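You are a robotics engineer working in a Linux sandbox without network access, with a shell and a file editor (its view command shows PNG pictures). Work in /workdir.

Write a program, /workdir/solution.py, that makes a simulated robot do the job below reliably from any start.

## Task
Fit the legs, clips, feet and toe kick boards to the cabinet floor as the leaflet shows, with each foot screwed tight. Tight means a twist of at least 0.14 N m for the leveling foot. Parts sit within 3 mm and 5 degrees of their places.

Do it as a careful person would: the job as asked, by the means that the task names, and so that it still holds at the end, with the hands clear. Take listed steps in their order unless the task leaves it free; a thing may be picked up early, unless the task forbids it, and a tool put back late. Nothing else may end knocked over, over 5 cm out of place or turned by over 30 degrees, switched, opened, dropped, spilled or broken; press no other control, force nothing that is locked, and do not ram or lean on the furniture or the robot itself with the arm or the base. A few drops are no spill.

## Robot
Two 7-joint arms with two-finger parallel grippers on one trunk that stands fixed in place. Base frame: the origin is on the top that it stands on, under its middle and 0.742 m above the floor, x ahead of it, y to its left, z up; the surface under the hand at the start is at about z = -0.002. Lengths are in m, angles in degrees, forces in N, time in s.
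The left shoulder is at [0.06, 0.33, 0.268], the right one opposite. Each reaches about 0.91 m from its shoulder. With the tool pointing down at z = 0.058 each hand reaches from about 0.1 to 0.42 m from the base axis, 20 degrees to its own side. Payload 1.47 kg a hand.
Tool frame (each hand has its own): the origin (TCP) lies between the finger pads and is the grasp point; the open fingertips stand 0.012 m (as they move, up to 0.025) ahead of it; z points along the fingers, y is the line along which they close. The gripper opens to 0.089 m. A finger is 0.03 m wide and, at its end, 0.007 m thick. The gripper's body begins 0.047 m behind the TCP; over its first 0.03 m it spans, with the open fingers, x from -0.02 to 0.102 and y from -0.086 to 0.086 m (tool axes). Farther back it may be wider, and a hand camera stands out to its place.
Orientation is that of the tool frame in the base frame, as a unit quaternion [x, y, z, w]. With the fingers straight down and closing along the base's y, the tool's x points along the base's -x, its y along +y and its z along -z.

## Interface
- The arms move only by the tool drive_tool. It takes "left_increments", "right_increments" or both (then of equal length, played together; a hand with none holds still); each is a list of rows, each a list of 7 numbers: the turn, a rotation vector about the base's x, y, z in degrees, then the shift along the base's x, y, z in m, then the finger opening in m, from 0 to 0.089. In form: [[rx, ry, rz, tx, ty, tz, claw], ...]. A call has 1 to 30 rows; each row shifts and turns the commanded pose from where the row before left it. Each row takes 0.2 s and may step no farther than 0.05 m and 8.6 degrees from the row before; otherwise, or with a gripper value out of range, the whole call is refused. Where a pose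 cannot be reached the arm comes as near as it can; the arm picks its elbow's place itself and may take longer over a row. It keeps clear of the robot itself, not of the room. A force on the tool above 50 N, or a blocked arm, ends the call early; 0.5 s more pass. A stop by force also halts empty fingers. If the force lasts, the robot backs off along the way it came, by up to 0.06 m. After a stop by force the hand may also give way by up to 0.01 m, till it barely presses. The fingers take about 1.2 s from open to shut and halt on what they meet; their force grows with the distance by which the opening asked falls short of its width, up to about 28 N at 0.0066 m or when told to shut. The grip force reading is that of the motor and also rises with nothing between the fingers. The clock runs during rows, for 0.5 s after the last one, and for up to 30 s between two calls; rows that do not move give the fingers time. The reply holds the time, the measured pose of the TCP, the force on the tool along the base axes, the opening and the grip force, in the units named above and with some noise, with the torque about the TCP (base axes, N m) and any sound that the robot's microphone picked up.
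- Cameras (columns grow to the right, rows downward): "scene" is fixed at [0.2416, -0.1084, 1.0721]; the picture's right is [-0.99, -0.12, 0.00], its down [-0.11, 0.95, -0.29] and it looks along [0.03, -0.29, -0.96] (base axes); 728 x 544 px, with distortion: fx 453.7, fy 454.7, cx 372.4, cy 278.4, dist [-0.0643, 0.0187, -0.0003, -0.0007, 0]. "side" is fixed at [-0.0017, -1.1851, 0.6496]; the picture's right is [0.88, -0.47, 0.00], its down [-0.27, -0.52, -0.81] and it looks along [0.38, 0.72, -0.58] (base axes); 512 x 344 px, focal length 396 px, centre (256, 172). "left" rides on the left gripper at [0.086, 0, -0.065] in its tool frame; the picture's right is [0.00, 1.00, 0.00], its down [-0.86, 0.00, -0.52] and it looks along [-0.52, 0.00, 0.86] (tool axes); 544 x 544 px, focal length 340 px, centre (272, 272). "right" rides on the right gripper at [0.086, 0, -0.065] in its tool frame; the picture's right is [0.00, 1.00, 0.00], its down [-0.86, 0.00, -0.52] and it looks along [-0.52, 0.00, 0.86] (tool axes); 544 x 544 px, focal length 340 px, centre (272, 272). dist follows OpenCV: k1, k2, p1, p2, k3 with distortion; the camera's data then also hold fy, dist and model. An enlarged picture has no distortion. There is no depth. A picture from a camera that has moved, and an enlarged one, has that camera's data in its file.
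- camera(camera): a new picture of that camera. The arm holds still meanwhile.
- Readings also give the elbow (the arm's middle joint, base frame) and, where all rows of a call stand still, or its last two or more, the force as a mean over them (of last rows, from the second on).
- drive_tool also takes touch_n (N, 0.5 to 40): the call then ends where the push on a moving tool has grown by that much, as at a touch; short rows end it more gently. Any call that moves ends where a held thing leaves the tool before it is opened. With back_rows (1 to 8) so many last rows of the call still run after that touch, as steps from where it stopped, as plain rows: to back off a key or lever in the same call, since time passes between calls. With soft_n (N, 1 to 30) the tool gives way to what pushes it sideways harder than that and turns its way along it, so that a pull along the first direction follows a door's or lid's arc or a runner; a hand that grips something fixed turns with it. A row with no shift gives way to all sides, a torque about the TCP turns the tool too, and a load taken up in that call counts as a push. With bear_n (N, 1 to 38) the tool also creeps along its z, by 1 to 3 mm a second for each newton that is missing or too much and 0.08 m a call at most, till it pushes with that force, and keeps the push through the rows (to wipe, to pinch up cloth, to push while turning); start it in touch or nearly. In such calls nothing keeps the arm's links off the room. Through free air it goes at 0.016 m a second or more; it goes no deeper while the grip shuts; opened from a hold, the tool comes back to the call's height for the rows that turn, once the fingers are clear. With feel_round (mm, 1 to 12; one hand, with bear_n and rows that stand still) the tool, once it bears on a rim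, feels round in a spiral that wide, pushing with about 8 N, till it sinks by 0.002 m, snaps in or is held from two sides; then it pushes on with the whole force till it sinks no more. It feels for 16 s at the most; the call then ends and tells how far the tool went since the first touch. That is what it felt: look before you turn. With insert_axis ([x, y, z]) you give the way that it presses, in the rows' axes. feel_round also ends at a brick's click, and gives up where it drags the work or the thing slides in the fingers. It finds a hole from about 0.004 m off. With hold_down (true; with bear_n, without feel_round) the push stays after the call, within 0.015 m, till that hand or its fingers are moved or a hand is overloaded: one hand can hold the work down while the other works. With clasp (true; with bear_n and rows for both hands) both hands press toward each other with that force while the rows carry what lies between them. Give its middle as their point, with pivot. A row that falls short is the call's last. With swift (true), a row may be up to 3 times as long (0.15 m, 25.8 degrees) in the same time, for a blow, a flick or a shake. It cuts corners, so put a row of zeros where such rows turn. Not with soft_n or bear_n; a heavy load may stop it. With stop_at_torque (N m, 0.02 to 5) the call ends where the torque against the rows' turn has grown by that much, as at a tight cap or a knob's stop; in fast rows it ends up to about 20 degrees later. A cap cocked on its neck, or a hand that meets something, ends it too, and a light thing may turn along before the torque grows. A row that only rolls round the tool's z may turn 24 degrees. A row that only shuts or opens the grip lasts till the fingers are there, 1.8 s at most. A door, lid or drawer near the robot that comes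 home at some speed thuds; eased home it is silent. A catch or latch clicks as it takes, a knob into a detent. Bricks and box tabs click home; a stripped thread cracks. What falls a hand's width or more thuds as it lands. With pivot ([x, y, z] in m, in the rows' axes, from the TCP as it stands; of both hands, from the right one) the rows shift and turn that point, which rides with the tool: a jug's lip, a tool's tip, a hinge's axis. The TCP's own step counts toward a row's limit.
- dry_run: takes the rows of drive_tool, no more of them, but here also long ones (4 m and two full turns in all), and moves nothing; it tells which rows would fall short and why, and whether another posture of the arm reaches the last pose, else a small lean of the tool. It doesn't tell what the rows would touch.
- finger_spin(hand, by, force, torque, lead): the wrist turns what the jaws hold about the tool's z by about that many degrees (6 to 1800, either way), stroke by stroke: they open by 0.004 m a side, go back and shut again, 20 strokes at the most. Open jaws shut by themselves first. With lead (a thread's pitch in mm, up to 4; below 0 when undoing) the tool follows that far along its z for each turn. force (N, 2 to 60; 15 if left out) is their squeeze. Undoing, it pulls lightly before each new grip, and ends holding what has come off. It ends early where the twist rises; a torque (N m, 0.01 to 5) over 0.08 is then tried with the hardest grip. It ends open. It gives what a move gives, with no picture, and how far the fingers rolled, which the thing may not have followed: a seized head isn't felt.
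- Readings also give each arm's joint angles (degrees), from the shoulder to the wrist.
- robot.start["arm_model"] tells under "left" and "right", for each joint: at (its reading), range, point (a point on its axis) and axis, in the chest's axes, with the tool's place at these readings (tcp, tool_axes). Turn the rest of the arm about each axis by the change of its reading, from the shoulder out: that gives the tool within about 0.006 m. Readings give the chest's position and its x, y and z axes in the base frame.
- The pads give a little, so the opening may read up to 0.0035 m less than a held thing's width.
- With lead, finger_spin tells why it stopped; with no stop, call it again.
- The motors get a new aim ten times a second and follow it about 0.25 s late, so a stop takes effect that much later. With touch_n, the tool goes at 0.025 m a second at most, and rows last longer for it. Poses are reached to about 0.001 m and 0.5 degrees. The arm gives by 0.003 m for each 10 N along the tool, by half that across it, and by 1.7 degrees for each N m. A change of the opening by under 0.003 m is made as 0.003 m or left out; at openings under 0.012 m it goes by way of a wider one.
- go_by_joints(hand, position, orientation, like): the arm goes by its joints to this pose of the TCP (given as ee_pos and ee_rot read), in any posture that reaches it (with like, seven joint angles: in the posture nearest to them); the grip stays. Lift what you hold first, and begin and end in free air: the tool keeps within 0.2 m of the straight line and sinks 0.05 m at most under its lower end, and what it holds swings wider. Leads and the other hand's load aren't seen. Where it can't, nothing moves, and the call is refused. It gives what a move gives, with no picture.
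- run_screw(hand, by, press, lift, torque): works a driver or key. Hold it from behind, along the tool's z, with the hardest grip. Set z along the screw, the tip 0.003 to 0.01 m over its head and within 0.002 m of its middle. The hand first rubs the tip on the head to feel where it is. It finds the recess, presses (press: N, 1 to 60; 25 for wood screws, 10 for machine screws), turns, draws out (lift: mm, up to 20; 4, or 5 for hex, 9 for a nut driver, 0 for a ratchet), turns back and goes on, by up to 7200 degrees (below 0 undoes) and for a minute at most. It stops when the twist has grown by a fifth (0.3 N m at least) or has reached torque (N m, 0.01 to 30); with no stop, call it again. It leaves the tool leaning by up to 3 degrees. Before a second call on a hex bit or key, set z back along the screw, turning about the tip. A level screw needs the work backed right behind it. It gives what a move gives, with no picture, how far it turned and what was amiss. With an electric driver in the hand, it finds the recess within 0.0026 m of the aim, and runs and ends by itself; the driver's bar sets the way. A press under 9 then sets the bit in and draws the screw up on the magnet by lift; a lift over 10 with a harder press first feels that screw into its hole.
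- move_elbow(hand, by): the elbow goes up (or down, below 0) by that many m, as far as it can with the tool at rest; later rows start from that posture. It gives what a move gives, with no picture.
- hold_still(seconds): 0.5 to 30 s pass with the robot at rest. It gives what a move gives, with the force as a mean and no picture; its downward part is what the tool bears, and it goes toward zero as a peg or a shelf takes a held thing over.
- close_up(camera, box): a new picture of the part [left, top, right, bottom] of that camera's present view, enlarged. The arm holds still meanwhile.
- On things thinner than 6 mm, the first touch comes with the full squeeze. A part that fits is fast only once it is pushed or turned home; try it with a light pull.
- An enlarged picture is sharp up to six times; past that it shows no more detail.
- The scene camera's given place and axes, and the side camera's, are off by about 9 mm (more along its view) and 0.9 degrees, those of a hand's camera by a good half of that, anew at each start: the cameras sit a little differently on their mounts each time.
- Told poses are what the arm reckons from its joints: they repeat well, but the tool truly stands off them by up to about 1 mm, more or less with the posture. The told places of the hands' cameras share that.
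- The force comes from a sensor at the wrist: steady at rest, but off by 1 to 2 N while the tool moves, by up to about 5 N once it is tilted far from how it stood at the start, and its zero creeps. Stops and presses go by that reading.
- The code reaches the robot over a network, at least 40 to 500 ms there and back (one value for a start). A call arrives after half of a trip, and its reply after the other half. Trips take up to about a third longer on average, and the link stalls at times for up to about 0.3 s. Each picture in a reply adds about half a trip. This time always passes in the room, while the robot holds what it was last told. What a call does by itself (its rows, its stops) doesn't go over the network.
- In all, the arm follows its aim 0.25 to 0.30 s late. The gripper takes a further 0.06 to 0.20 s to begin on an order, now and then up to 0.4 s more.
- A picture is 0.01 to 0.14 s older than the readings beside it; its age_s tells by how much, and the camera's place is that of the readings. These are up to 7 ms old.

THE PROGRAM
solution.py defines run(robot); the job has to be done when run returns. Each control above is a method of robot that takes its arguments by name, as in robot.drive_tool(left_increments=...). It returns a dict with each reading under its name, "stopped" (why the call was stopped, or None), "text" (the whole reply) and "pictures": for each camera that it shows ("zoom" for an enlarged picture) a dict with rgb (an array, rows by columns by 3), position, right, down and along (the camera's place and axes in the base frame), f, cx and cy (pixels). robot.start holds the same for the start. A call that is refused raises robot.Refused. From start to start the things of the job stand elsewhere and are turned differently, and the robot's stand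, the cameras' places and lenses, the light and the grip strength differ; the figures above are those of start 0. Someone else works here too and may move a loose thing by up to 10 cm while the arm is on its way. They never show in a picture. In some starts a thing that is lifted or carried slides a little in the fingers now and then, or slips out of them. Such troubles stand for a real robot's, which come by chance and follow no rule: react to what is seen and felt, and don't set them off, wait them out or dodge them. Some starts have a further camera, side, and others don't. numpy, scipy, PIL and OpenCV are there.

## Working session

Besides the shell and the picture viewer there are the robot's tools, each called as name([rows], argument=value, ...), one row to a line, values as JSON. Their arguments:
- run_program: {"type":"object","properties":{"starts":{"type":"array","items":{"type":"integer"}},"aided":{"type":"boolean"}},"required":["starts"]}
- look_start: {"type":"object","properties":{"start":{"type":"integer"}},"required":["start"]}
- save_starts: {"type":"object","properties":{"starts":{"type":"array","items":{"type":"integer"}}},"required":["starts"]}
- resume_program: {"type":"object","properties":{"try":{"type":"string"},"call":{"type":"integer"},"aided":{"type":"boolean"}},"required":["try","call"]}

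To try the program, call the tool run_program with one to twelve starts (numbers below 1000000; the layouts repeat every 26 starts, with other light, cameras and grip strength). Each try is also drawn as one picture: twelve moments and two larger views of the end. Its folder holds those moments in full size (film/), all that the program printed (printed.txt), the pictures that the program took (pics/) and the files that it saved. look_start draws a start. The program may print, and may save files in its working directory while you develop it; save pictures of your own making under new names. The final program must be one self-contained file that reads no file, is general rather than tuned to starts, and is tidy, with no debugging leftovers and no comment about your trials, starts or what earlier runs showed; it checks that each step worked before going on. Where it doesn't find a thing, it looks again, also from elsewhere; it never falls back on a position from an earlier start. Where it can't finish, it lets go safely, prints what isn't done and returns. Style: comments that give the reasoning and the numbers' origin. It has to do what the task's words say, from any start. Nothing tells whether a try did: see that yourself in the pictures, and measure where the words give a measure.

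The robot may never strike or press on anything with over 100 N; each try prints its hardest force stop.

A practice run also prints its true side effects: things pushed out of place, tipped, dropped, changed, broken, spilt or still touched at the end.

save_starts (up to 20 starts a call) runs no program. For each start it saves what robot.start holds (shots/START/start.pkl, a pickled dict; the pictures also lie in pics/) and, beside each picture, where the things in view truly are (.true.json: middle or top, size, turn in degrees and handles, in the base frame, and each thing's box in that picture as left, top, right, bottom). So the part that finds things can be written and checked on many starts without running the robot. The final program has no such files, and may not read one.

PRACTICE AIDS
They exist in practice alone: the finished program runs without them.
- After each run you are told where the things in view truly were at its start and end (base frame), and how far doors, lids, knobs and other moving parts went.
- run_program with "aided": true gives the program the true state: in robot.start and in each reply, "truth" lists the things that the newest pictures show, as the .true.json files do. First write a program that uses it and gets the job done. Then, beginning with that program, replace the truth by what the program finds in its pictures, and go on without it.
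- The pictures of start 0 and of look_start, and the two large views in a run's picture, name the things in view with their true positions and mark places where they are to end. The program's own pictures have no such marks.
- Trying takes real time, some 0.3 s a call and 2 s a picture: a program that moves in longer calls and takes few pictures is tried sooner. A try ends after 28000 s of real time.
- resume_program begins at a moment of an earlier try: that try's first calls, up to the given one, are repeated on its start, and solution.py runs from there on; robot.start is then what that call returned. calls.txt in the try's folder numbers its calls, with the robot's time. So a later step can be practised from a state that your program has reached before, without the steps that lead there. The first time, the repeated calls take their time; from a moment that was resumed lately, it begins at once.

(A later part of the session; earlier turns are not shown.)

```bash
cd /workdir && cat dev/build.py dev/h_drop.py dev/h_log.py dev/ed.py
```

```text
import glob,sys
src='\n\n'.join(open(f).read() for f in sorted(glob.glob('/workdir/src/*.py')))
open('/workdir/dev/sol.py','w').write(src)
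if len(sys.argv)>1:
    for h in sys.argv[1:]:
        if h!='final': src+='\n\n'+open(f'/workdir/dev/{h}.py').read()
    open('/workdir/solution.py','w').write(src)
print(src.count('\n'),'lines')
# ---- dev hook: forced drops
_DR=dict(rng=None,n=0,due=False)
_pk=Fitter.pick
def _pick(s,arm,thing,grip):
    if _DR['rng'] is None: _DR['rng']=np.random.default_rng(int(s.mover.robot.start['pictures']['right']['rgb'].sum())+_SEED)
    last=thing.kind is BOARD and not _DR.get('b') and (len(s.scene.loose(BOARD))==1 or _DR['rng'].random()<.5)
    _DR['due']=(last and _BOARD) or (thing.kind is not BOARD and _DR['n']<_MAXD and _DR['rng'].random()<_PD[thing.kind.name])
    if last: _DR['b']=1
    _pk(s,arm,thing,grip)
Fitter.pick=_pick
_sw=Mover.swing_through
def _swing(s,arm,stops):
    if arm.held and _DR['due']:
        r=_DR['rng']; _DR['due']=False; _DR['n']+=1; Q=[arm.joints]+stops; u=np.clip(r.uniform(.2,1.15),.01,.99)*len(stops); i=int(u); q=Q[i]+(u-i)*(Q[i+1]-Q[i])
        _sw(s,arm,stops[:i]+[q]); _log('!! SETBACK FORCED DROP',arm.held.kind.name,_p(arm.held.pose))
        d=unit(arm.frames(Q[i+1])[0,6,:3,3]-arm.tool[:3,3])*r.uniform(0,12); w=r.normal(0,1.5,3)
        s.robot.drive_tool(**{arm.name+'_increments':[[*w,*d/1000,min(arm.width+25,89)/1000]]*3})
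        s.fingers(arm,0)
    return _sw(s,arm,stops)
Mover.swing_through=_swing
_SEED,_BOARD,_MAXD,_PD=0,False,4,dict(leg=.2,clip=.25,foot=.55)
# ---- dev logging hook
import pickle,time,traceback
_LOG=None; _ST=dict(t=0,n=0,truth={},views=[],F=None)
_print=print
def print(*a):
    if not str(a[0]).startswith('Setback'): _print(*a)
PATIENCE=5
def _log(*a): _print('%4d %6.1f'%(_ST['n'],_ST['t']),*a,file=_LOG,flush=True)
def _f(v,k=1): return ' '.join(('%%.%df'%k)%x for x in np.ravel(v))
def _p(T): return '[%s|%.1f t%.1f]'%(_f(T[:3,3]),heading(T),np.degrees(np.arccos(min(abs(T[2,2]),1))))
class _Robot:
    def __init__(s,r): s.r=r; s.start=r.start; s.Refused=r.Refused
    def __getattr__(s,name):
        def f(**k):
            _ST['n']+=1
            try: rep=getattr(s.r,name)(**k)
            except s.Refused as e: _log('REFUSED',name,e,'from',_f(_ST['J'].mover.busy.joints),'to',_f(np.array(k.get('like',0))*_ST['J'].mover.busy.signs),'w',_ST['J'].mover.busy.width); raise
            _ST['t']=rep.get('time_s',_ST['t']); h=k.get('hand') or next((x[:-11] for x in k if x.endswith('_increments')),None)
            if rep.get('truth') and rep.get('pictures'): _ST['truth']=rep['truth']
            if h and h+'_ee_pos' in rep:
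                T=shift(*1000*np.array(rep[h+'_ee_pos'])); T[:3,:3]=Rotation.from_quat(rep[h+'_ee_rot']).as_matrix()
                rows=k.get(h+'_increments'); o={a:b for a,b in k.items() if a in('touch_n','bear_n','stop_at_torque','feel_round','soft_n')}
                _log('  ',h[0],'go' if rows is None else 'd%d(%s)'%(len(rows),_f(np.sum(rows,0)[2:6]*[1,1e3,1e3,1e3])),' '.join('%s%s'%(a[:2],b) for a,b in o.items()),_p(T),'F',_f(rep[h+'_force']),'T%.2f'%rep[h+'_torque'][2],'w%.1f'%(1000*rep[h+'_gripper_width']),'STOP '+rep['stopped'][:60]+(' .. '+rep['stopped'][60:260] if 'feel_round' in k else '') if rep['stopped'] else '',*[l for l in rep['text'].split('\n') if l.startswith('heard')])
            return rep
        return f
def _wrap(cls,name,show):
    g=getattr(cls,name)
    def f(s,*a,**k):
        before=show(s,None,*a) if show else _log('==',name,*[x.kind.name+_p(x.pose) if isinstance(x,Thing) else x.name if isinstance(x,(Arm,Kind)) else 'g%d'%[i for G in GRIPS.values() for i,q in enumerate(G) if q is x][0] if isinstance(x,Grip) else _p(x) if isinstance(x,np.ndarray) and x.shape==(4,4) else '' for x in a])
        r=g(s,*a,**k)
        if show: show(s,(before,r),*a)
        return r
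    setattr(cls,name,f)
def _true(t):
    c=[(1000*np.array(x['centre']),x) for x in _ST['truth'] if x['name'].split()[-1]==t.kind.name.split()[-1]]
    if not c: return ''
    c,x=min(c,key=lambda c:norm(c[0]-t.middle())); return 'true-est %s tilt %s'%(_f(c-t.middle()),x['tilt'])
def _confirm(s,r,t,views,*a):
    if r is None: return t.pose
    _log('  confirm',t.kind.name,r[1],'m%.2f'%match(t.kind,t.pose,views,s.blocks(t)),'step',_f(step_to(r[0],t.pose)),_true(t))
def _hold(s,r,arm,view):
    if r is None: return arm.grip.tool
    m=shift(*arm.held.kind.middle); T=arm.tool@inv(arm.grip.tool)
    _log('  hold m%.2f slid %.1f'%(edge_match(arm.held.kind,T,[view],()),r[1]),'step',_f(step_to(inv(r[0])@m,inv(arm.grip.tool)@m)[[0,1,2,4]]),_true(Thing(arm.held.kind,T)))
def _pic(s,r,arm,*a):
    if r is None: return
    v=r[1]; S=s.scene
    _ST['views'].append(dict(n=_ST['n'],arm=arm.name,pic={k:x for k,x in _ST['pic'].items() if k!='rgb'},png=cv2.imencode('.png',_ST['pic']['rgb'],[cv2.IMWRITE_PNG_COMPRESSION,1])[1],balls=np.float32(v.balls),tool=arm.tool,error=v.camera.error,table=S.table,truth=_ST['truth'],
        things=[(t.kind.name,t.pose,t.seat is not None) for t in S.things],held=S.things.index(arm.held) if arm.held else None,hold=arm.grip and inv(arm.grip.tool),grip=arm.grip and tuple(arm.grip),home=[t.home for t in S.things]))
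_vi=View.__init__
def _vinit(s,p,*a): _ST['pic']=p; _vi(s,p,*a)
View.__init__=_vinit
def _survey(s,r):
    if r is None: return _log('== survey')
    _log('table %.2f'%s.scene.table,*[_f(step_to(np.eye(4),c.error),2)+';' for c in s.cameras.values()])
    for t in s.scene.things: _log('  ',t.kind.name,_p(t.pose))
_wrap(Scene,'confirm',_confirm); _wrap(Fitter,'check_hold',_hold); _wrap(Watcher,'picture',_pic); _wrap(Watcher,'survey',_survey)
def _plan(s,r,p):
    if r is None: _log('==',_ST['nm'],p.arm.name,p.thing.kind.name+_p(p.thing.pose),'g%d'%([i for i,q in enumerate(GRIPS[p.thing.kind]) if q is p.grip]+[-1])[0],'' if isinstance(p.goal,tuple) else _p(p.goal))
for _n in 'fit_part finish move_aside slide hand_over'.split():
    _wrap(Fitter,_n,lambda s,r,p,n=_n:(_ST.update(nm=n),_plan(s,r,p)))
for _n in 'set_in set_down'.split(): _wrap(Fitter,_n,None)
def _refresh(s,r,*a):
    if r is None: return list(s.things)
    _log('  refresh',len(a[0]),'views; gone',*[t.kind.name+_p(t.pose) for t in r[0] if t not in s.things],'new',*[t.kind.name+_p(t.pose)+'S'*(t.seat is not None) for t in s.things if t not in r[0]])
_wrap(Scene,'refresh',_refresh)
_si=Setback.__init__
def _sinit(s,m): _log('!! SETBACK',m); _si(s,m)
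Setback.__init__=_sinit
_ji=Job.__init__
def _jinit(s,r): _ST['J']=s; _ji(s,r)
Job.__init__=_jinit
_run=run
def run(robot):
    global _LOG
    _LOG=open('log.txt','w'); t=time.time(); c=time.process_time()
    try: _run(_Robot(robot))
    except Exception as e: _log(traceback.format_exc()); print('CRASH',repr(e)[:200])
    _log('end real %.0f cpu %.0f'%(time.time()-t,time.process_time()-c)); pickle.dump(_ST['views'],open('views.pkl','wb'))
def sub(f,a,b):
    f='/workdir/src/'+f.replace('.py','')+'.py' if '/' not in f else f
    s=open(f).read(); assert s.count(a)==1,(f,a[:60],s.count(a)); open(f,'w').write(s.replace(a,b))
def between(f,a,b,new):
    "replace from the start of a up to (not including) b; b None = end"
    f='/workdir/src/'+f.replace('.py','')+'.py' if '/' not in f else f
    s=open(f).read(); assert s.count(a)==1,(f,a[:60],s.count(a)); i=s.index(a); j=len(s) if b is None else s.index(b,i+1)
    open(f,'w').write(s[:i]+new+s[j:])
```

```bash
cd /workdir && cat src/00_head.py src/10_geometry.py src/20_arm.py src/30_parts.py
```

```text
"""Fits legs, clips, feet and toe kick boards to the cabinet floor.

Lengths are in mm and angles in degrees; only the calls to the robot are in metres.
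A pose is a 4 x 4 matrix.
"""
import contextlib
import functools
import itertools
from collections import namedtuple
from operator import itemgetter

import cv2
import numpy as np
from numpy.linalg import det, inv, norm
from scipy.ndimage import distance_transform_edt
from scipy.sparse.csgraph import dijkstra
from scipy.spatial.transform import Rotation

first = itemgetter(0)


class Setback(Exception):
    """A step did not work; the message says what was seen or felt."""


class Refusal(Setback):
    """A move could not be made, and no harm was done."""
# ---------------------------------------------------------------- geometry

def shift(x=0.0, y=0.0, z=0.0):
    pose = np.eye(4)
    pose[:3, 3] = x, y, z
    return pose


def turn(axis, degrees):
    """A turn about 'x', 'y' or 'z'; an array of angles gives a stack of poses."""
    angle = np.radians(degrees)
    i, j = {'x': (1, 2), 'y': (2, 0), 'z': (0, 1)}[axis]
    pose = np.zeros(np.shape(angle) + (4, 4)) + np.eye(4)
    pose[..., i, i] = pose[..., j, j] = np.cos(angle)
    pose[..., j, i] = np.sin(angle)
    pose[..., i, j] = -np.sin(angle)
    return pose


def down(yaw, lean=0.0):
    """The tool pointing down with its camera toward `yaw`, then leant about its closing axis."""
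    return turn('z', yaw) @ turn('x', 180) @ turn('y', lean)


def apply(pose, points):
    return points @ np.swapaxes(pose[..., :3, :3], -1, -2) + pose[..., None, :3, 3]


def moved(pose, step):
    """The pose after a step: a shift, then a rotation vector about its origin, in base axes."""
    after = pose.copy()
    after[:3, 3] += step[:3]
    after[:3, :3] = Rotation.from_rotvec(step[3:], degrees=True).as_matrix() @ pose[:3, :3]
    return after


def step_to(start, end):
    """The step that `moved` needs to get from one pose to another."""
    rotation = Rotation.from_matrix(end[:3, :3] @ start[:3, :3].T)
    return np.concatenate([end[:3, 3] - start[:3, 3], rotation.as_rotvec(degrees=True)])


def apart(a, b):
    return norm(a[:3, 3] - b[:3, 3])


def heading(pose):
    return np.degrees(np.arctan2(pose[1, 0], pose[0, 0]))


def unit(vectors):
    return vectors / (norm(vectors, axis=-1, keepdims=True) + 1e-9)


def both(*sizes):
    """Each size with either sign, and zero once."""
    return [sign * size for size in sizes for sign in ((1, -1) if size else (1,))]


class Block(namedtuple('Block', 'pose half round')):
    """A box with these half sizes or, if round, the cylinder along z that fills it."""

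    def at(self, pose):
        return Block(pose @ self.pose, self.half, self.round)

    def local(self, points):
        return (points - self.pose[:3, 3]) @ self.pose[:3, :3]

    def distance(self, points):
        """Signed distance of the points from the surface."""
        local = self.local(points)
        out = np.abs(local) - self.half
        if self.round:
            out[..., 1] = norm(local[..., :2], axis=-1) - self.half[0]
            out = out[..., 1:]
        return norm(np.maximum(out, 0), axis=-1) + np.minimum(out.max(-1), 0)

    def hides(self, points, eye, swell):
        """Which points the block, grown by `swell`, hides from the eye."""
        start = self.local(points)
        ray = self.local(eye) - start + 1e-9
        half = np.maximum(self.half + swell, 0.01)
        enter = (-np.sign(ray) * half - start) / ray
        leave = (np.sign(ray) * half - start) / ray
        if self.round:
            square = (ray[:, :2] ** 2).sum(1)
            nearest = -(start * ray)[:, :2].sum(1) / square
            inside = nearest ** 2 - ((start[:, :2] ** 2).sum(1) - half[0] ** 2) / square
            chord = np.sqrt(np.maximum(inside, 0))
            enter[:, 0], leave[:, 0] = nearest - chord, nearest + chord
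        return np.maximum(enter.max(1), 0) < np.minimum(leave.min(1), 1)


def box(length, width, low, high, x=0.0, y=0.0):
    return Block(shift(x, y, (low + high) / 2), np.array([length, width, high - low]) / 2, False)


def cylinder(diameter, low, high, x=0.0, y=0.0):
    return box(diameter, diameter, low, high, x, y)._replace(round=True)


FAR = 60.0  # A clearance above this makes no difference to any choice.


def clearance(centres, radii, blocks):
    """For each set of balls (sets x balls x 3), its least distance from the blocks, up to FAR."""
    least = np.full(centres.shape[:2], FAR)
    low = centres.min(0) - radii[:, None] - FAR
    high = centres.max(0) + radii[:, None] + FAR
    for block in blocks:
        middle, span = block.pose[:3, 3], np.abs(block.pose[:3, :3]) @ block.half
        near = ((low < middle + span) & (high > middle - span)).all(1)
        if near.any():
            gaps = block.distance(centres[:, near]) - radii[near]
            least[:, near] = np.minimum(least[:, near], gaps)
    return least.min(1)
# ---------------------------------------------------------------- the robot's build

# From each joint to the next, the last to the TCP; the joints turn about z and y by turns.
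# These and the ranges (less a few degrees) are those of robot.start["arm_model"]. Joint 6 stays
# above zero, though: at -12 the wrist is singular, and the robot carries nothing through there.
LINKS = np.array([[0, 0, 0], [0, 0, 0], [0, 0, 293], [52.5, 0, 0], [-77.5, 0, 342.5],
                  [0, 0, 0], [-76, 0, 247]])
LOWEST = np.array([-172, -112, -172, 0, -172, 2, -172])
HIGHEST = np.array([172, 114, 172, 181, 172, 174, 172])
WIDEST = 89.0


def rod(start, end, radius):
    """Balls (x, y, z, radius) that fill a rod with round ends."""
    count = int(norm(np.subtract(end, start)) / radius + 1.99)
    return np.c_[np.linspace(start, end, count), np.full(count, radius)]


# The shell round each joint's frame, sized from pictures of the arms.
SHELLS = [np.vstack(rods) for rods in (
    [rod((0, 0, -230), (0, 0, 0), 51)],
    [rod((0, 35, 0), (0, 70, 0), 48), rod((0, 70, 37), (0, 70, 110), 48),
     rod((0, 35, 140), (0, 0, 160), 48)],
    [rod((0, 0, -95), (0, 0, -55), 46), rod((26, 0, -27), (52, 0, 0), 46)],
    [rod((0, -70, 0), (-77, -68, 60), 45), rod((-77, -33, 75), (-77, 0, 90), 44),
     rod((-77, 0, 125), (-77, 0, 190), 44)],
    [rod((0, -35, -140), (0, -70, -110), 32), rod((0, -72, -85), (0, -75, -30), 32),
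     rod((0, -60, 0), (0, 20, 0), 43)],
    [rod((-38, 0, 0), (-76, 0, -10), 41), rod((-76, 0, 20), (-76, 0, 110), 41)])]


def fingertip(opening):
    """How far the fingertips stand ahead of the TCP: they swing on 54.7 mm links."""
    return np.sqrt(54.7 ** 2 - (opening / 2 - 9.5) ** 2) - 30


def hand_balls(opening):
    """The gripper as balls in the tool frame, sized from the task's text and from pictures."""
    half, tip = opening / 2, fingertip(opening)
    swing = np.arcsin((half - 9.5) / 54.7) + np.radians(22)
    knuckle = np.array([0, np.sin(swing), np.cos(swing)])
    finger = [rod((-11.5, half + 3.5, tip - 3.5), (11.5, half + 3.5, tip - 3.5), 4)]
    finger += [rod((-9, half + 6.5, tip - back), (9, half + 6.5, tip - back), 7)
               for back in (14, 24, 34)]
    finger += [rod((-6, half + 11, tip - 48), (6, half + 11, tip - 48), 9),
               rod((0, half + 21, tip - 58), (0, 35, -94) + 50 * knuckle, 10),
               rod((0, 35, -94) + 38 * knuckle, (0, 35, -94) + 26 * knuckle, 10)]
    body = [rod((x, -38, -62), (x, 38, -62), 16) for x in (-9, 9)]
    body += [rod((0, -24, -85), (0, 24, -85), 30), rod((0, -20, -120), (0, 20, -120), 32),
             rod((-36, 0, -92), (-36, 0, -106), 22), rod((0, -44, -162), (0, 44, -162), 14),
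             rod((39, 0, -121), (78, 0, -93), 9), rod((26, 0, -66), (62, 0, -74), 19),
             [[95, 0, -81, 24]]]
    return np.vstack([np.vstack(finger), np.vstack(finger) * [1, -1, 1, 1], *body])


def ball_gap(a, a_radii, b, b_radii):
    """The least gap between two sets of balls, for each of several postures."""
    squares = ((a ** 2).sum(2)[:, :, None] + (b ** 2).sum(2)[:, None]
               - 2 * a @ b.transpose(0, 2, 1))
    return (np.sqrt(np.abs(squares)) - a_radii[:, None] - b_radii).min((1, 2))


class Arm:
    """One arm: its kinematics, and what it was last told."""

    def __init__(self, name, side):
        self.name, self.side = name, side
        self.shoulder = np.array([60, 330 * side, 268.0])
        # Both arms are built alike, but the left one reads its roll joints the other way round.
        self.signs = np.array([-side, 1, -side, 1, -side, 1, -side])
        self.parked = np.array([95.0 * side, -20, 0, 115, 0, 85, 0])  # High up, out to its side.
        self.opening = WIDEST
        self.held = self.grip = None  # What it holds, and how.
        self.refused = []  # Postures to which the robot found no way.

    def read(self, reply):
        def reading(key):
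            return np.array(reply[f'{self.name}_{key}'], float)
        self.tool = shift(*1000 * reading('ee_pos'))
        self.tool[:3, :3] = Rotation.from_quat(reading('ee_rot')).as_matrix()
        self.joints = reading('joint angles') * self.signs
        self.force, self.torque = reading('force'), reading('torque')
        self.width = 1000 * float(reading('gripper_width'))

    def frames(self, postures):
        """Postures x 7 poses, one for each joint; the last is the tool's."""
        postures = np.atleast_2d(postures) + [0, 0, 0, 0, 0, 0, 180]
        chain = [shift(*self.shoulder)]
        for j, link in enumerate(LINKS):
            chain.append(chain[-1] @ shift(*link) @ turn('zy'[j % 2], postures[:, j]))
        return np.stack(chain[1:], 1)

    def shells(self, frames, joints=range(6)):
        """Centres and radii of the balls round these joints."""
        centres = [apply(frames[:, j], SHELLS[j][:, :3]) for j in joints]
        return np.concatenate(centres, 1), np.concatenate([SHELLS[j][:, 3] for j in joints])

    def load(self):
        """The hand and what it holds, as balls in the tool frame."""
        balls = hand_balls(self.width)
        if self.held:
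            return np.vstack([balls, self.held.kind.balls(inv(self.grip.tool))])
        return balls

    def balls(self):
        """The whole arm where it stands, as balls."""
        centres, radii = self.shells(self.frames(self.joints))
        hand = hand_balls(self.width)
        return np.vstack([np.c_[centres[0], radii],
                          np.c_[apply(self.tool, hand[:, :3]), hand[:, 3]]])

    def postures(self, tool):
        """All postures that reach a pose. With the last joint set, the rest is closed form."""
        q7 = np.arange(-168, 169, 4.0)
        wrist = tool @ turn('z', -q7 - 180) @ shift(*-LINKS[6])
        reach = wrist[:, :3, 3] - self.shoulder
        upper, lower = LINKS[2] + LINKS[3], LINKS[4]
        with np.errstate(invalid='ignore'):
            bend = np.arccos(((reach ** 2).sum(1) - upper @ upper - lower @ lower)
                             / (2 * norm(upper) * norm(lower)))
            q4 = np.degrees(bend + np.arccos(unit(upper) @ unit(lower)))
            # The line from shoulder to wrist is known in the forearm's frame and in the wrist's;
            # joints 5 and 6 have to turn the one into the other.
            a = turn('y', -q4)[:, :3, :3] @ upper + lower
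            b = np.einsum('nji,nj->ni', wrist[:, :3, :3], reach)
            spread = np.arccos(a[:, 2] / np.hypot(b[:, 0], b[:, 2]))
        found = []
        for flip, over in itertools.product((1, -1), repeat=2):
            q6 = np.degrees(flip * spread - np.arctan2(b[:, 0], b[:, 2]))
            c = np.einsum('nij,nj->ni', turn('y', q6)[:, :3, :3], b)
            q5 = np.degrees(np.arctan2(a[:, 1], a[:, 0]) - np.arctan2(c[:, 1], c[:, 0]))
            rest = wrist @ turn('y', -q6) @ turn('z', -q5) @ turn('y', -q4)
            three = np.degrees([np.arctan2(over * rest[:, 1, 2], over * rest[:, 0, 2]),
                                over * np.arccos(np.clip(rest[:, 2, 2], -1, 1)),
                                np.arctan2(over * rest[:, 2, 1], -over * rest[:, 2, 0])])
            found.append(np.stack([*three, q4, q5, q6, q7], 1))
        found = (np.vstack(found) + 180) % 360 - 180
        return found[((found > LOWEST + 1) & (found < HIGHEST - 1)).all(1)]

    def follow(self, posture, end):
        """The postures on a straight tool move, which drive_tool makes with the least joint
        motion; None where the arm would lose its way (stretched out, or a joint at its stop)."""
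        frames = self.frames(posture)[0]
        start = frames[6]
        step = step_to(start, end)
        count = int(max(norm(step[:3]) / 15, norm(step[3:]) / 10)) + 1
        path = [posture]
        for share in [*np.arange(1, count + 1) / count, 1]:
            axes = np.array([frames[j, :3, 2 - j % 2] for j in range(7)])
            levers = (frames[6, :3, 3] - frames[:, :3, 3]) / 1000
            jacobian = np.c_[np.cross(axes, levers), axes].T
            miss = step_to(frames[6], moved(start, share * step))
            change = np.linalg.pinv(jacobian) @ np.r_[np.degrees(miss[:3] / 1000), miss[3:]]
            path.append(path[-1] + change)
            if np.abs(change).max() > 20 or (np.clip(path[-1], LOWEST, HIGHEST) != path[-1]).any():
                return None
            frames = self.frames(path[-1])[0]
# ---------------------------------------------------------------- the things of the job

def edges_of(block, rounding=0.0, hollow=False):
    """Points on a block's edges: each with the normals of the two faces that meet there, the
    radius by which the edge is rounded, and whether it shows other than as an outline.
    Of a hollow, only the rim round its mouth is given."""
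    x, y, z = np.eye(3)
    core = block.half - rounding
    rows = []
    if block.round:
        around = turn('z', np.linspace(0, 360, int(10 + block.half[0]), False))[:, :3, 0]
        for out, up in itertools.product(around, (z,) if hollow else (z, -z)):
            rows.append([*(out + up) * core, *(-out if hollow else out), *up, rounding, 1])
        if not hollow:
            for a, b, height in itertools.product((x, -x), (y, -y), (-0.6, -0.2, 0.2, 0.6)):
                rows.append([*z * core * height, *a, *b, block.half[0], 0])
    else:
        for a, b in itertools.combinations((x, -x, y, -y, -z, z), 2):
            along = np.cross(a, b) * core
            if along.any() and (b is z or not hollow):
                count = int(1.7 * norm(along) ** 0.5)
                for share in (2 * np.arange(count) + 1) / count - 1:
                    rows.append([*(a + b) * core + 0.93 * share * along,
                                 *(-a if hollow else a), *b, rounding, 1])
    rows = np.array(rows)
    rotation = block.pose[:3, :3].T
    return np.c_[apply(block.pose, rows[:, :3]), rows[:, 3:6] @ rotation,
                 rows[:, 6:9] @ rotation, rows[:, 9:]]


def square_ring(outer, inner, low, high):
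    wall = box((outer - inner) / 2, outer, low, high, (outer + inner) / 4)
    return [wall.at(turn('z', angle)) for angle in (0, 90, 180, 270)]


def tilted(angles, spins):
    """Tilts by these angles to all sides, of a thing that is alike after 1 / spins of a turn."""
    return [turn('y', angle) @ turn('z', side)
            for angle in angles for side in range(0, 360 // spins, 45)]


class Kind:
    """The shape and looks of one kind of thing.

    colour: its main one.  colours: that of each block.  marks: points on it, by colour.
    rests: the ways it can lie, as turns from upright.
    tilts: the same for when it leans; the search finds it from 20 degrees off one of these.
    spins: how many turns about its z leave it alike.  twins: moves that leave it nearly alike.
    flips: the half turns among those that only a detail tells apart.
    """

    def __init__(self, name, count, colour, blocks, edges, holes=(), marks=None, colours=(),
                 rests=(), tilts=(), spins=1, twins=(), flips=()):
        self.name, self.count, self.colour, self.blocks = name, count, colour, blocks
        self.colours = colours or [colour] * len(blocks)
        self.spins, self.twins, self.flips = spins, [*twins, *flips], flips
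        edges = np.vstack(edges)
        # Where one block carries on another's face there is no edge to be seen.
        beside = edges[:, :3] + (edges[:, 9:10] + 0.6) * edges[:, 3:6] - 0.3 * edges[:, 6:9]
        self.edges = np.vstack([edges[self.distance(beside) > 0],
                                *[edges_of(hole, hollow=True) for hole in holes]])
        self.skin = np.vstack([edges_of(block)[:, :3] for block in blocks])
        low, high = self.skin.min(0), self.skin.max(0)
        self.middle, self.size = (low + high) / 2, (high - low).max()
        self.rests = [self.resting(rest) for rest in (np.eye(4), *rests)]
        self.layings = [self.resting(rest) for rest in (np.eye(4), *rests) if not rest[2, 3]]
        self.leanings = self.layings + [self.resting(tilt) for tilt in tilts]
        self.grain = max(3.0, self.size / 55)  # The step of the coarse search.
        points = np.random.default_rng(0).uniform(low - 2, high + 2, (9000, 3))
        for hole in holes:
            points = points[(hole.distance(points) > 2) | (not hole.round)]
        points = points[np.abs(self.distance(points) - 1) < 1][:400]
        self.marks = {key: self.on_surface(np.array(at, float))
                      for key, at in {colour: points, **(marks or {})}.items()}

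    def distance(self, points):
        return np.min([block.distance(points) for block in self.blocks], 0)

    def on_surface(self, points):
        """The points brought to the surface along the slope of the distance, and its normals."""
        depth = self.distance(points)[:, None]
        normals = unit(self.distance(points[:, None] + 0.01 * np.eye(3)) - depth)
        return points - depth * normals, normals

    def resting(self, rotation):
        """Its pose when turned like this on a table, with its middle over the origin."""
        x, y, _ = rotation[:3, :3] @ self.middle
        return shift(-x, -y, -(self.skin @ rotation[2, :3]).min()) @ rotation

    def outline(self, pose, eye):
        """The edge points that show from the eye, and the way out across each edge."""
        eye = apply(inv(pose), eye)[0]
        centres, a, b, radii, creases = np.split(self.edges, [3, 6, 9, 10], 1)
        sight = unit(eye - centres)
        faces = sum((normal * sight).sum(1, keepdims=True) > 0 for normal in (a, b))
        across = unit(np.cross(np.cross(a, b), sight))
        across *= np.sign((across * (a + b)).sum(1, keepdims=True) + 1e-9)
        out = np.where(faces == 1, across, unit(a + b))
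        points = centres + radii * out
        hidden = self.hides(np.vstack([points + out, centres + (radii + 0.7) * (a + b) * creases]),
                            eye).reshape(2, -1).all(0)
        shows = ((faces == 1) | (faces * creases == 2))[:, 0] & ~hidden
        return apply(pose, points[shows]), across[shows] @ pose[:3, :3].T

    def tops(self, colour, pose, eye):
        """The marks that show from the eye. Side faces mirror the green mat, which spoils all
        colours but gold, so the other marks have to face up."""
        points, normals = self.marks[colour]
        eye = apply(inv(pose), eye)[0]
        toward = unit(eye - points) if colour == 'gold' else pose[2, :3]
        points = (points + 0.5 * normals)[(normals * toward).sum(1) > 0.4]
        return apply(pose, points[~self.hides(points, eye)])

    def hides(self, points, eye):
        return np.any([block.hides(points, eye, 0.2) for block in self.blocks], 0)

    def balls(self, pose):
        return np.c_[apply(pose, self.skin[::2]), np.zeros(len(self.skin[::2]))]


# All sizes were measured in close-ups of the parts. Each kind's frame is under its middle when
# it stands upright; the clip's is under the middle of its square.
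SOCKETS = [shift(x, y, 21) for x in (-90, 90) for y in (-52.3, 52.3)]
EYE = 33.0  # From the middle of a clip's square to its eye, along x.
PIN = 16.0  # From a board's mid-plane to its pins, along y.


def make_floor():
    panel, plate, socket = box(260, 230, 0, 18), box(68, 50, -3, 0), box(42, 42, 0, 18)
    screws = [cylinder(7, 0, 1, x).at(place) for place in SOCKETS for x in (-28, 28)]
    blocks = [panel, *[block.at(place) for place in SOCKETS for block in (plate, socket)]]
    marks = {'wood': list(itertools.product((-120, -30, 30, 120), (-105, 0, 105), [18])),
             'black': [place[:3, 3] + [x, y, 0] for place in SOCKETS
                       for x in (-28, 28) for y in (-15, 15)]}
    return Kind('cabinet floor', 1, 'wood', blocks, [edges_of(block) for block in blocks], screws,
                marks, ['wood'] + ['black'] * 8, spins=2)


def make_leg():
    bar = box(30, 30, 0, 85)
    return Kind('leg', 4, 'grey', [bar], [edges_of(bar, 1.5)],
                holes=[cylinder(19.5, 84, 85), cylinder(16.5, 60, 84.6)],
                rests=[turn('y', 90)], tilts=tilted((25, 50, 72), 4), spins=4,
                flips=[shift(z=85) @ turn('y', 180)])


def make_clip():
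    neck, eye = box(8, 10, 0, 14, 23), cylinder(15.6, 0, 14, EYE)
    edges = [edges_of(block) for block in (box(40.2, 40.2, 0, 14), neck, eye)]
    flip = shift(z=14) @ turn('x', 180)
    holes = [hole.at(side) for side in (np.eye(4), flip)
             for hole in (box(31.2, 31.2, 0, 14), cylinder(8.2, 0, 13.6, EYE))]
    return Kind('clip', 4, 'white', [*square_ring(40.2, 31.2, 0, 14), neck, eye], edges, holes,
                rests=[turn('y', -90), turn('x', 90), turn('x', -90)], tilts=tilted((30, 62), 1))


def make_foot():
    head, stem, tip = cylinder(43.8, 22.5, 35), cylinder(14.6, 3, 22.5), cylinder(9, 0, 3)
    # It can also lie on rim and tip, stand on its rim like a wheel, or lie on its head.
    return Kind('foot', 4, 'black', [head, stem, tip], [edges_of(head, 1), edges_of(stem, 1)],
                rests=[shift(z=5), turn('y', 51), turn('y', 90), turn('y', 180)],
                tilts=tilted((25, 120, 150), 24), spins=24)


def make_board():
    plank = box(260, 12, 0, 90)
    brackets = [box(10, 14.5, 38, 42, x, 13.25) for x in (-90, 90)]
    pins = [cylinder(6, 21, 38, x, PIN) for x in (-90, 90)]
    marks = {'steel': [(x, 14, 42) for x in (-90, 90)] + [(x, PIN + 3, 31) for x in (-90, 90)],
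             'gold': [(x, -6, 78) for x in range(-100, 101, 50)]}
    flips = [shift(z=45) @ turn(axis, 180) @ shift(z=-45) for axis in 'zyx']
    # It can also stand in its stand, lie on its striped face, or lie on its pins and top edge.
    return Kind('board', 2, 'black', [plank, *brackets, *pins],
                [edges_of(block) for block in (plank, *brackets)], marks=marks,
                rests=[shift(z=5), turn('x', 90), turn('x', -106.8)],
                tilts=turn('x', [25, -25, 50, -50, 70, -70, -90, 110, -125]),
                twins=[shift(12), shift(-12)], flips=flips)


def make_holder():
    bar = box(44, 260, 0, 26)
    holes = [cylinder(18, 5, 26, 0, y) for y in (-108, -36, 36, 108)]
    return Kind('foot holder', 1, 'wood', [bar], [edges_of(bar)], holes, spins=2,
                twins=[shift(y=72), shift(y=-72)])


def make_stand():
    rails = [box(150, 15, 0, 17, 0, y) for y in (-14.5, 14.5)]
    return Kind('board stand', 2, 'wood', rails, [edges_of(rail) for rail in rails], spins=2)


def make_leaflet():
    slope = shift(y=-95.5, z=1) @ turn('x', -30)
    base, sheet = box(420, 193, 0, 3), box(420, 2, 0, 304).at(slope)
    ribs = [box(4, 96 - y, 0, 1.6 * (y + 96), x, (96 + y) / 2)
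            for x in (-140, 140) for y in (-50, 0, 30)]
    # Only the base and the sheet's margin are sure to be free of print.
    margin = [(x, -2, z) for x in both(204) for z in range(60, 300, 40)]
    margin += [(x, -2, 297) for x in range(-160, 161, 40)]
    blank = [*itertools.product(both(0, 100, 195), (30, 80), [4]), *apply(slope, margin)]
    # Ribs and print look like its ends, so it is tried all along its length, in steps a fit spans.
    twins = [turn('z', a) @ shift(x) for x in both(0, 28, 56, 84, 112, 0) for a in (0, 180)]
    return Kind('leaflet', 4, 'paper', [base, sheet, *ribs], [edges_of(base), edges_of(sheet)],
                marks={'paper': blank}, twins=twins)


FLOOR, LEG, CLIP, FOOT, BOARD = make_floor(), make_leg(), make_clip(), make_foot(), make_board()
HOLDER, STAND, LEAFLET = make_holder(), make_stand(), make_leaflet()

# Where the leaflet puts each part, in the cabinet floor's frame and in the leaflet's order: the
# clips lie on the sockets with their eyes to the long edges, and the boards' pins drop into these.
SEATS = {LEG: SOCKETS,
         CLIP: [place @ shift(z=18) @ turn('z', 90 * np.sign(place[1, 3])) for place in SOCKETS],
         FOOT: [place @ shift(z=65) for place in SOCKETS],
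         BOARD: [turn('z', side) @ shift(0, -52.3 - EYE - PIN, 18) for side in (0, 180)]}
# How far above its seat each part meets the mouth of socket, leg or eye.
ENTRY = {LEG: 18, CLIP: 67, FOOT: 20, BOARD: 14}


class Thing:
    def __init__(self, kind, pose):
        self.kind, self.pose = kind, pose
        self.seat = None  # Once it is set in: its place in the cabinet floor's frame.
        self.home = False  # Whether it was felt to be right down, or tight.
        self.missed = False  # Whether a look from above has failed to show it.
        self.sure = 0.0  # The evidence that it is the way round that it is taken to be.
        self.tries = []  # The arms and grips that were used on it, so that others get a turn.

    def blocks(self):
        return [block.at(self.pose) for block in self.kind.blocks]

    def middle(self):
        return apply(self.pose, self.kind.middle)[0]
```

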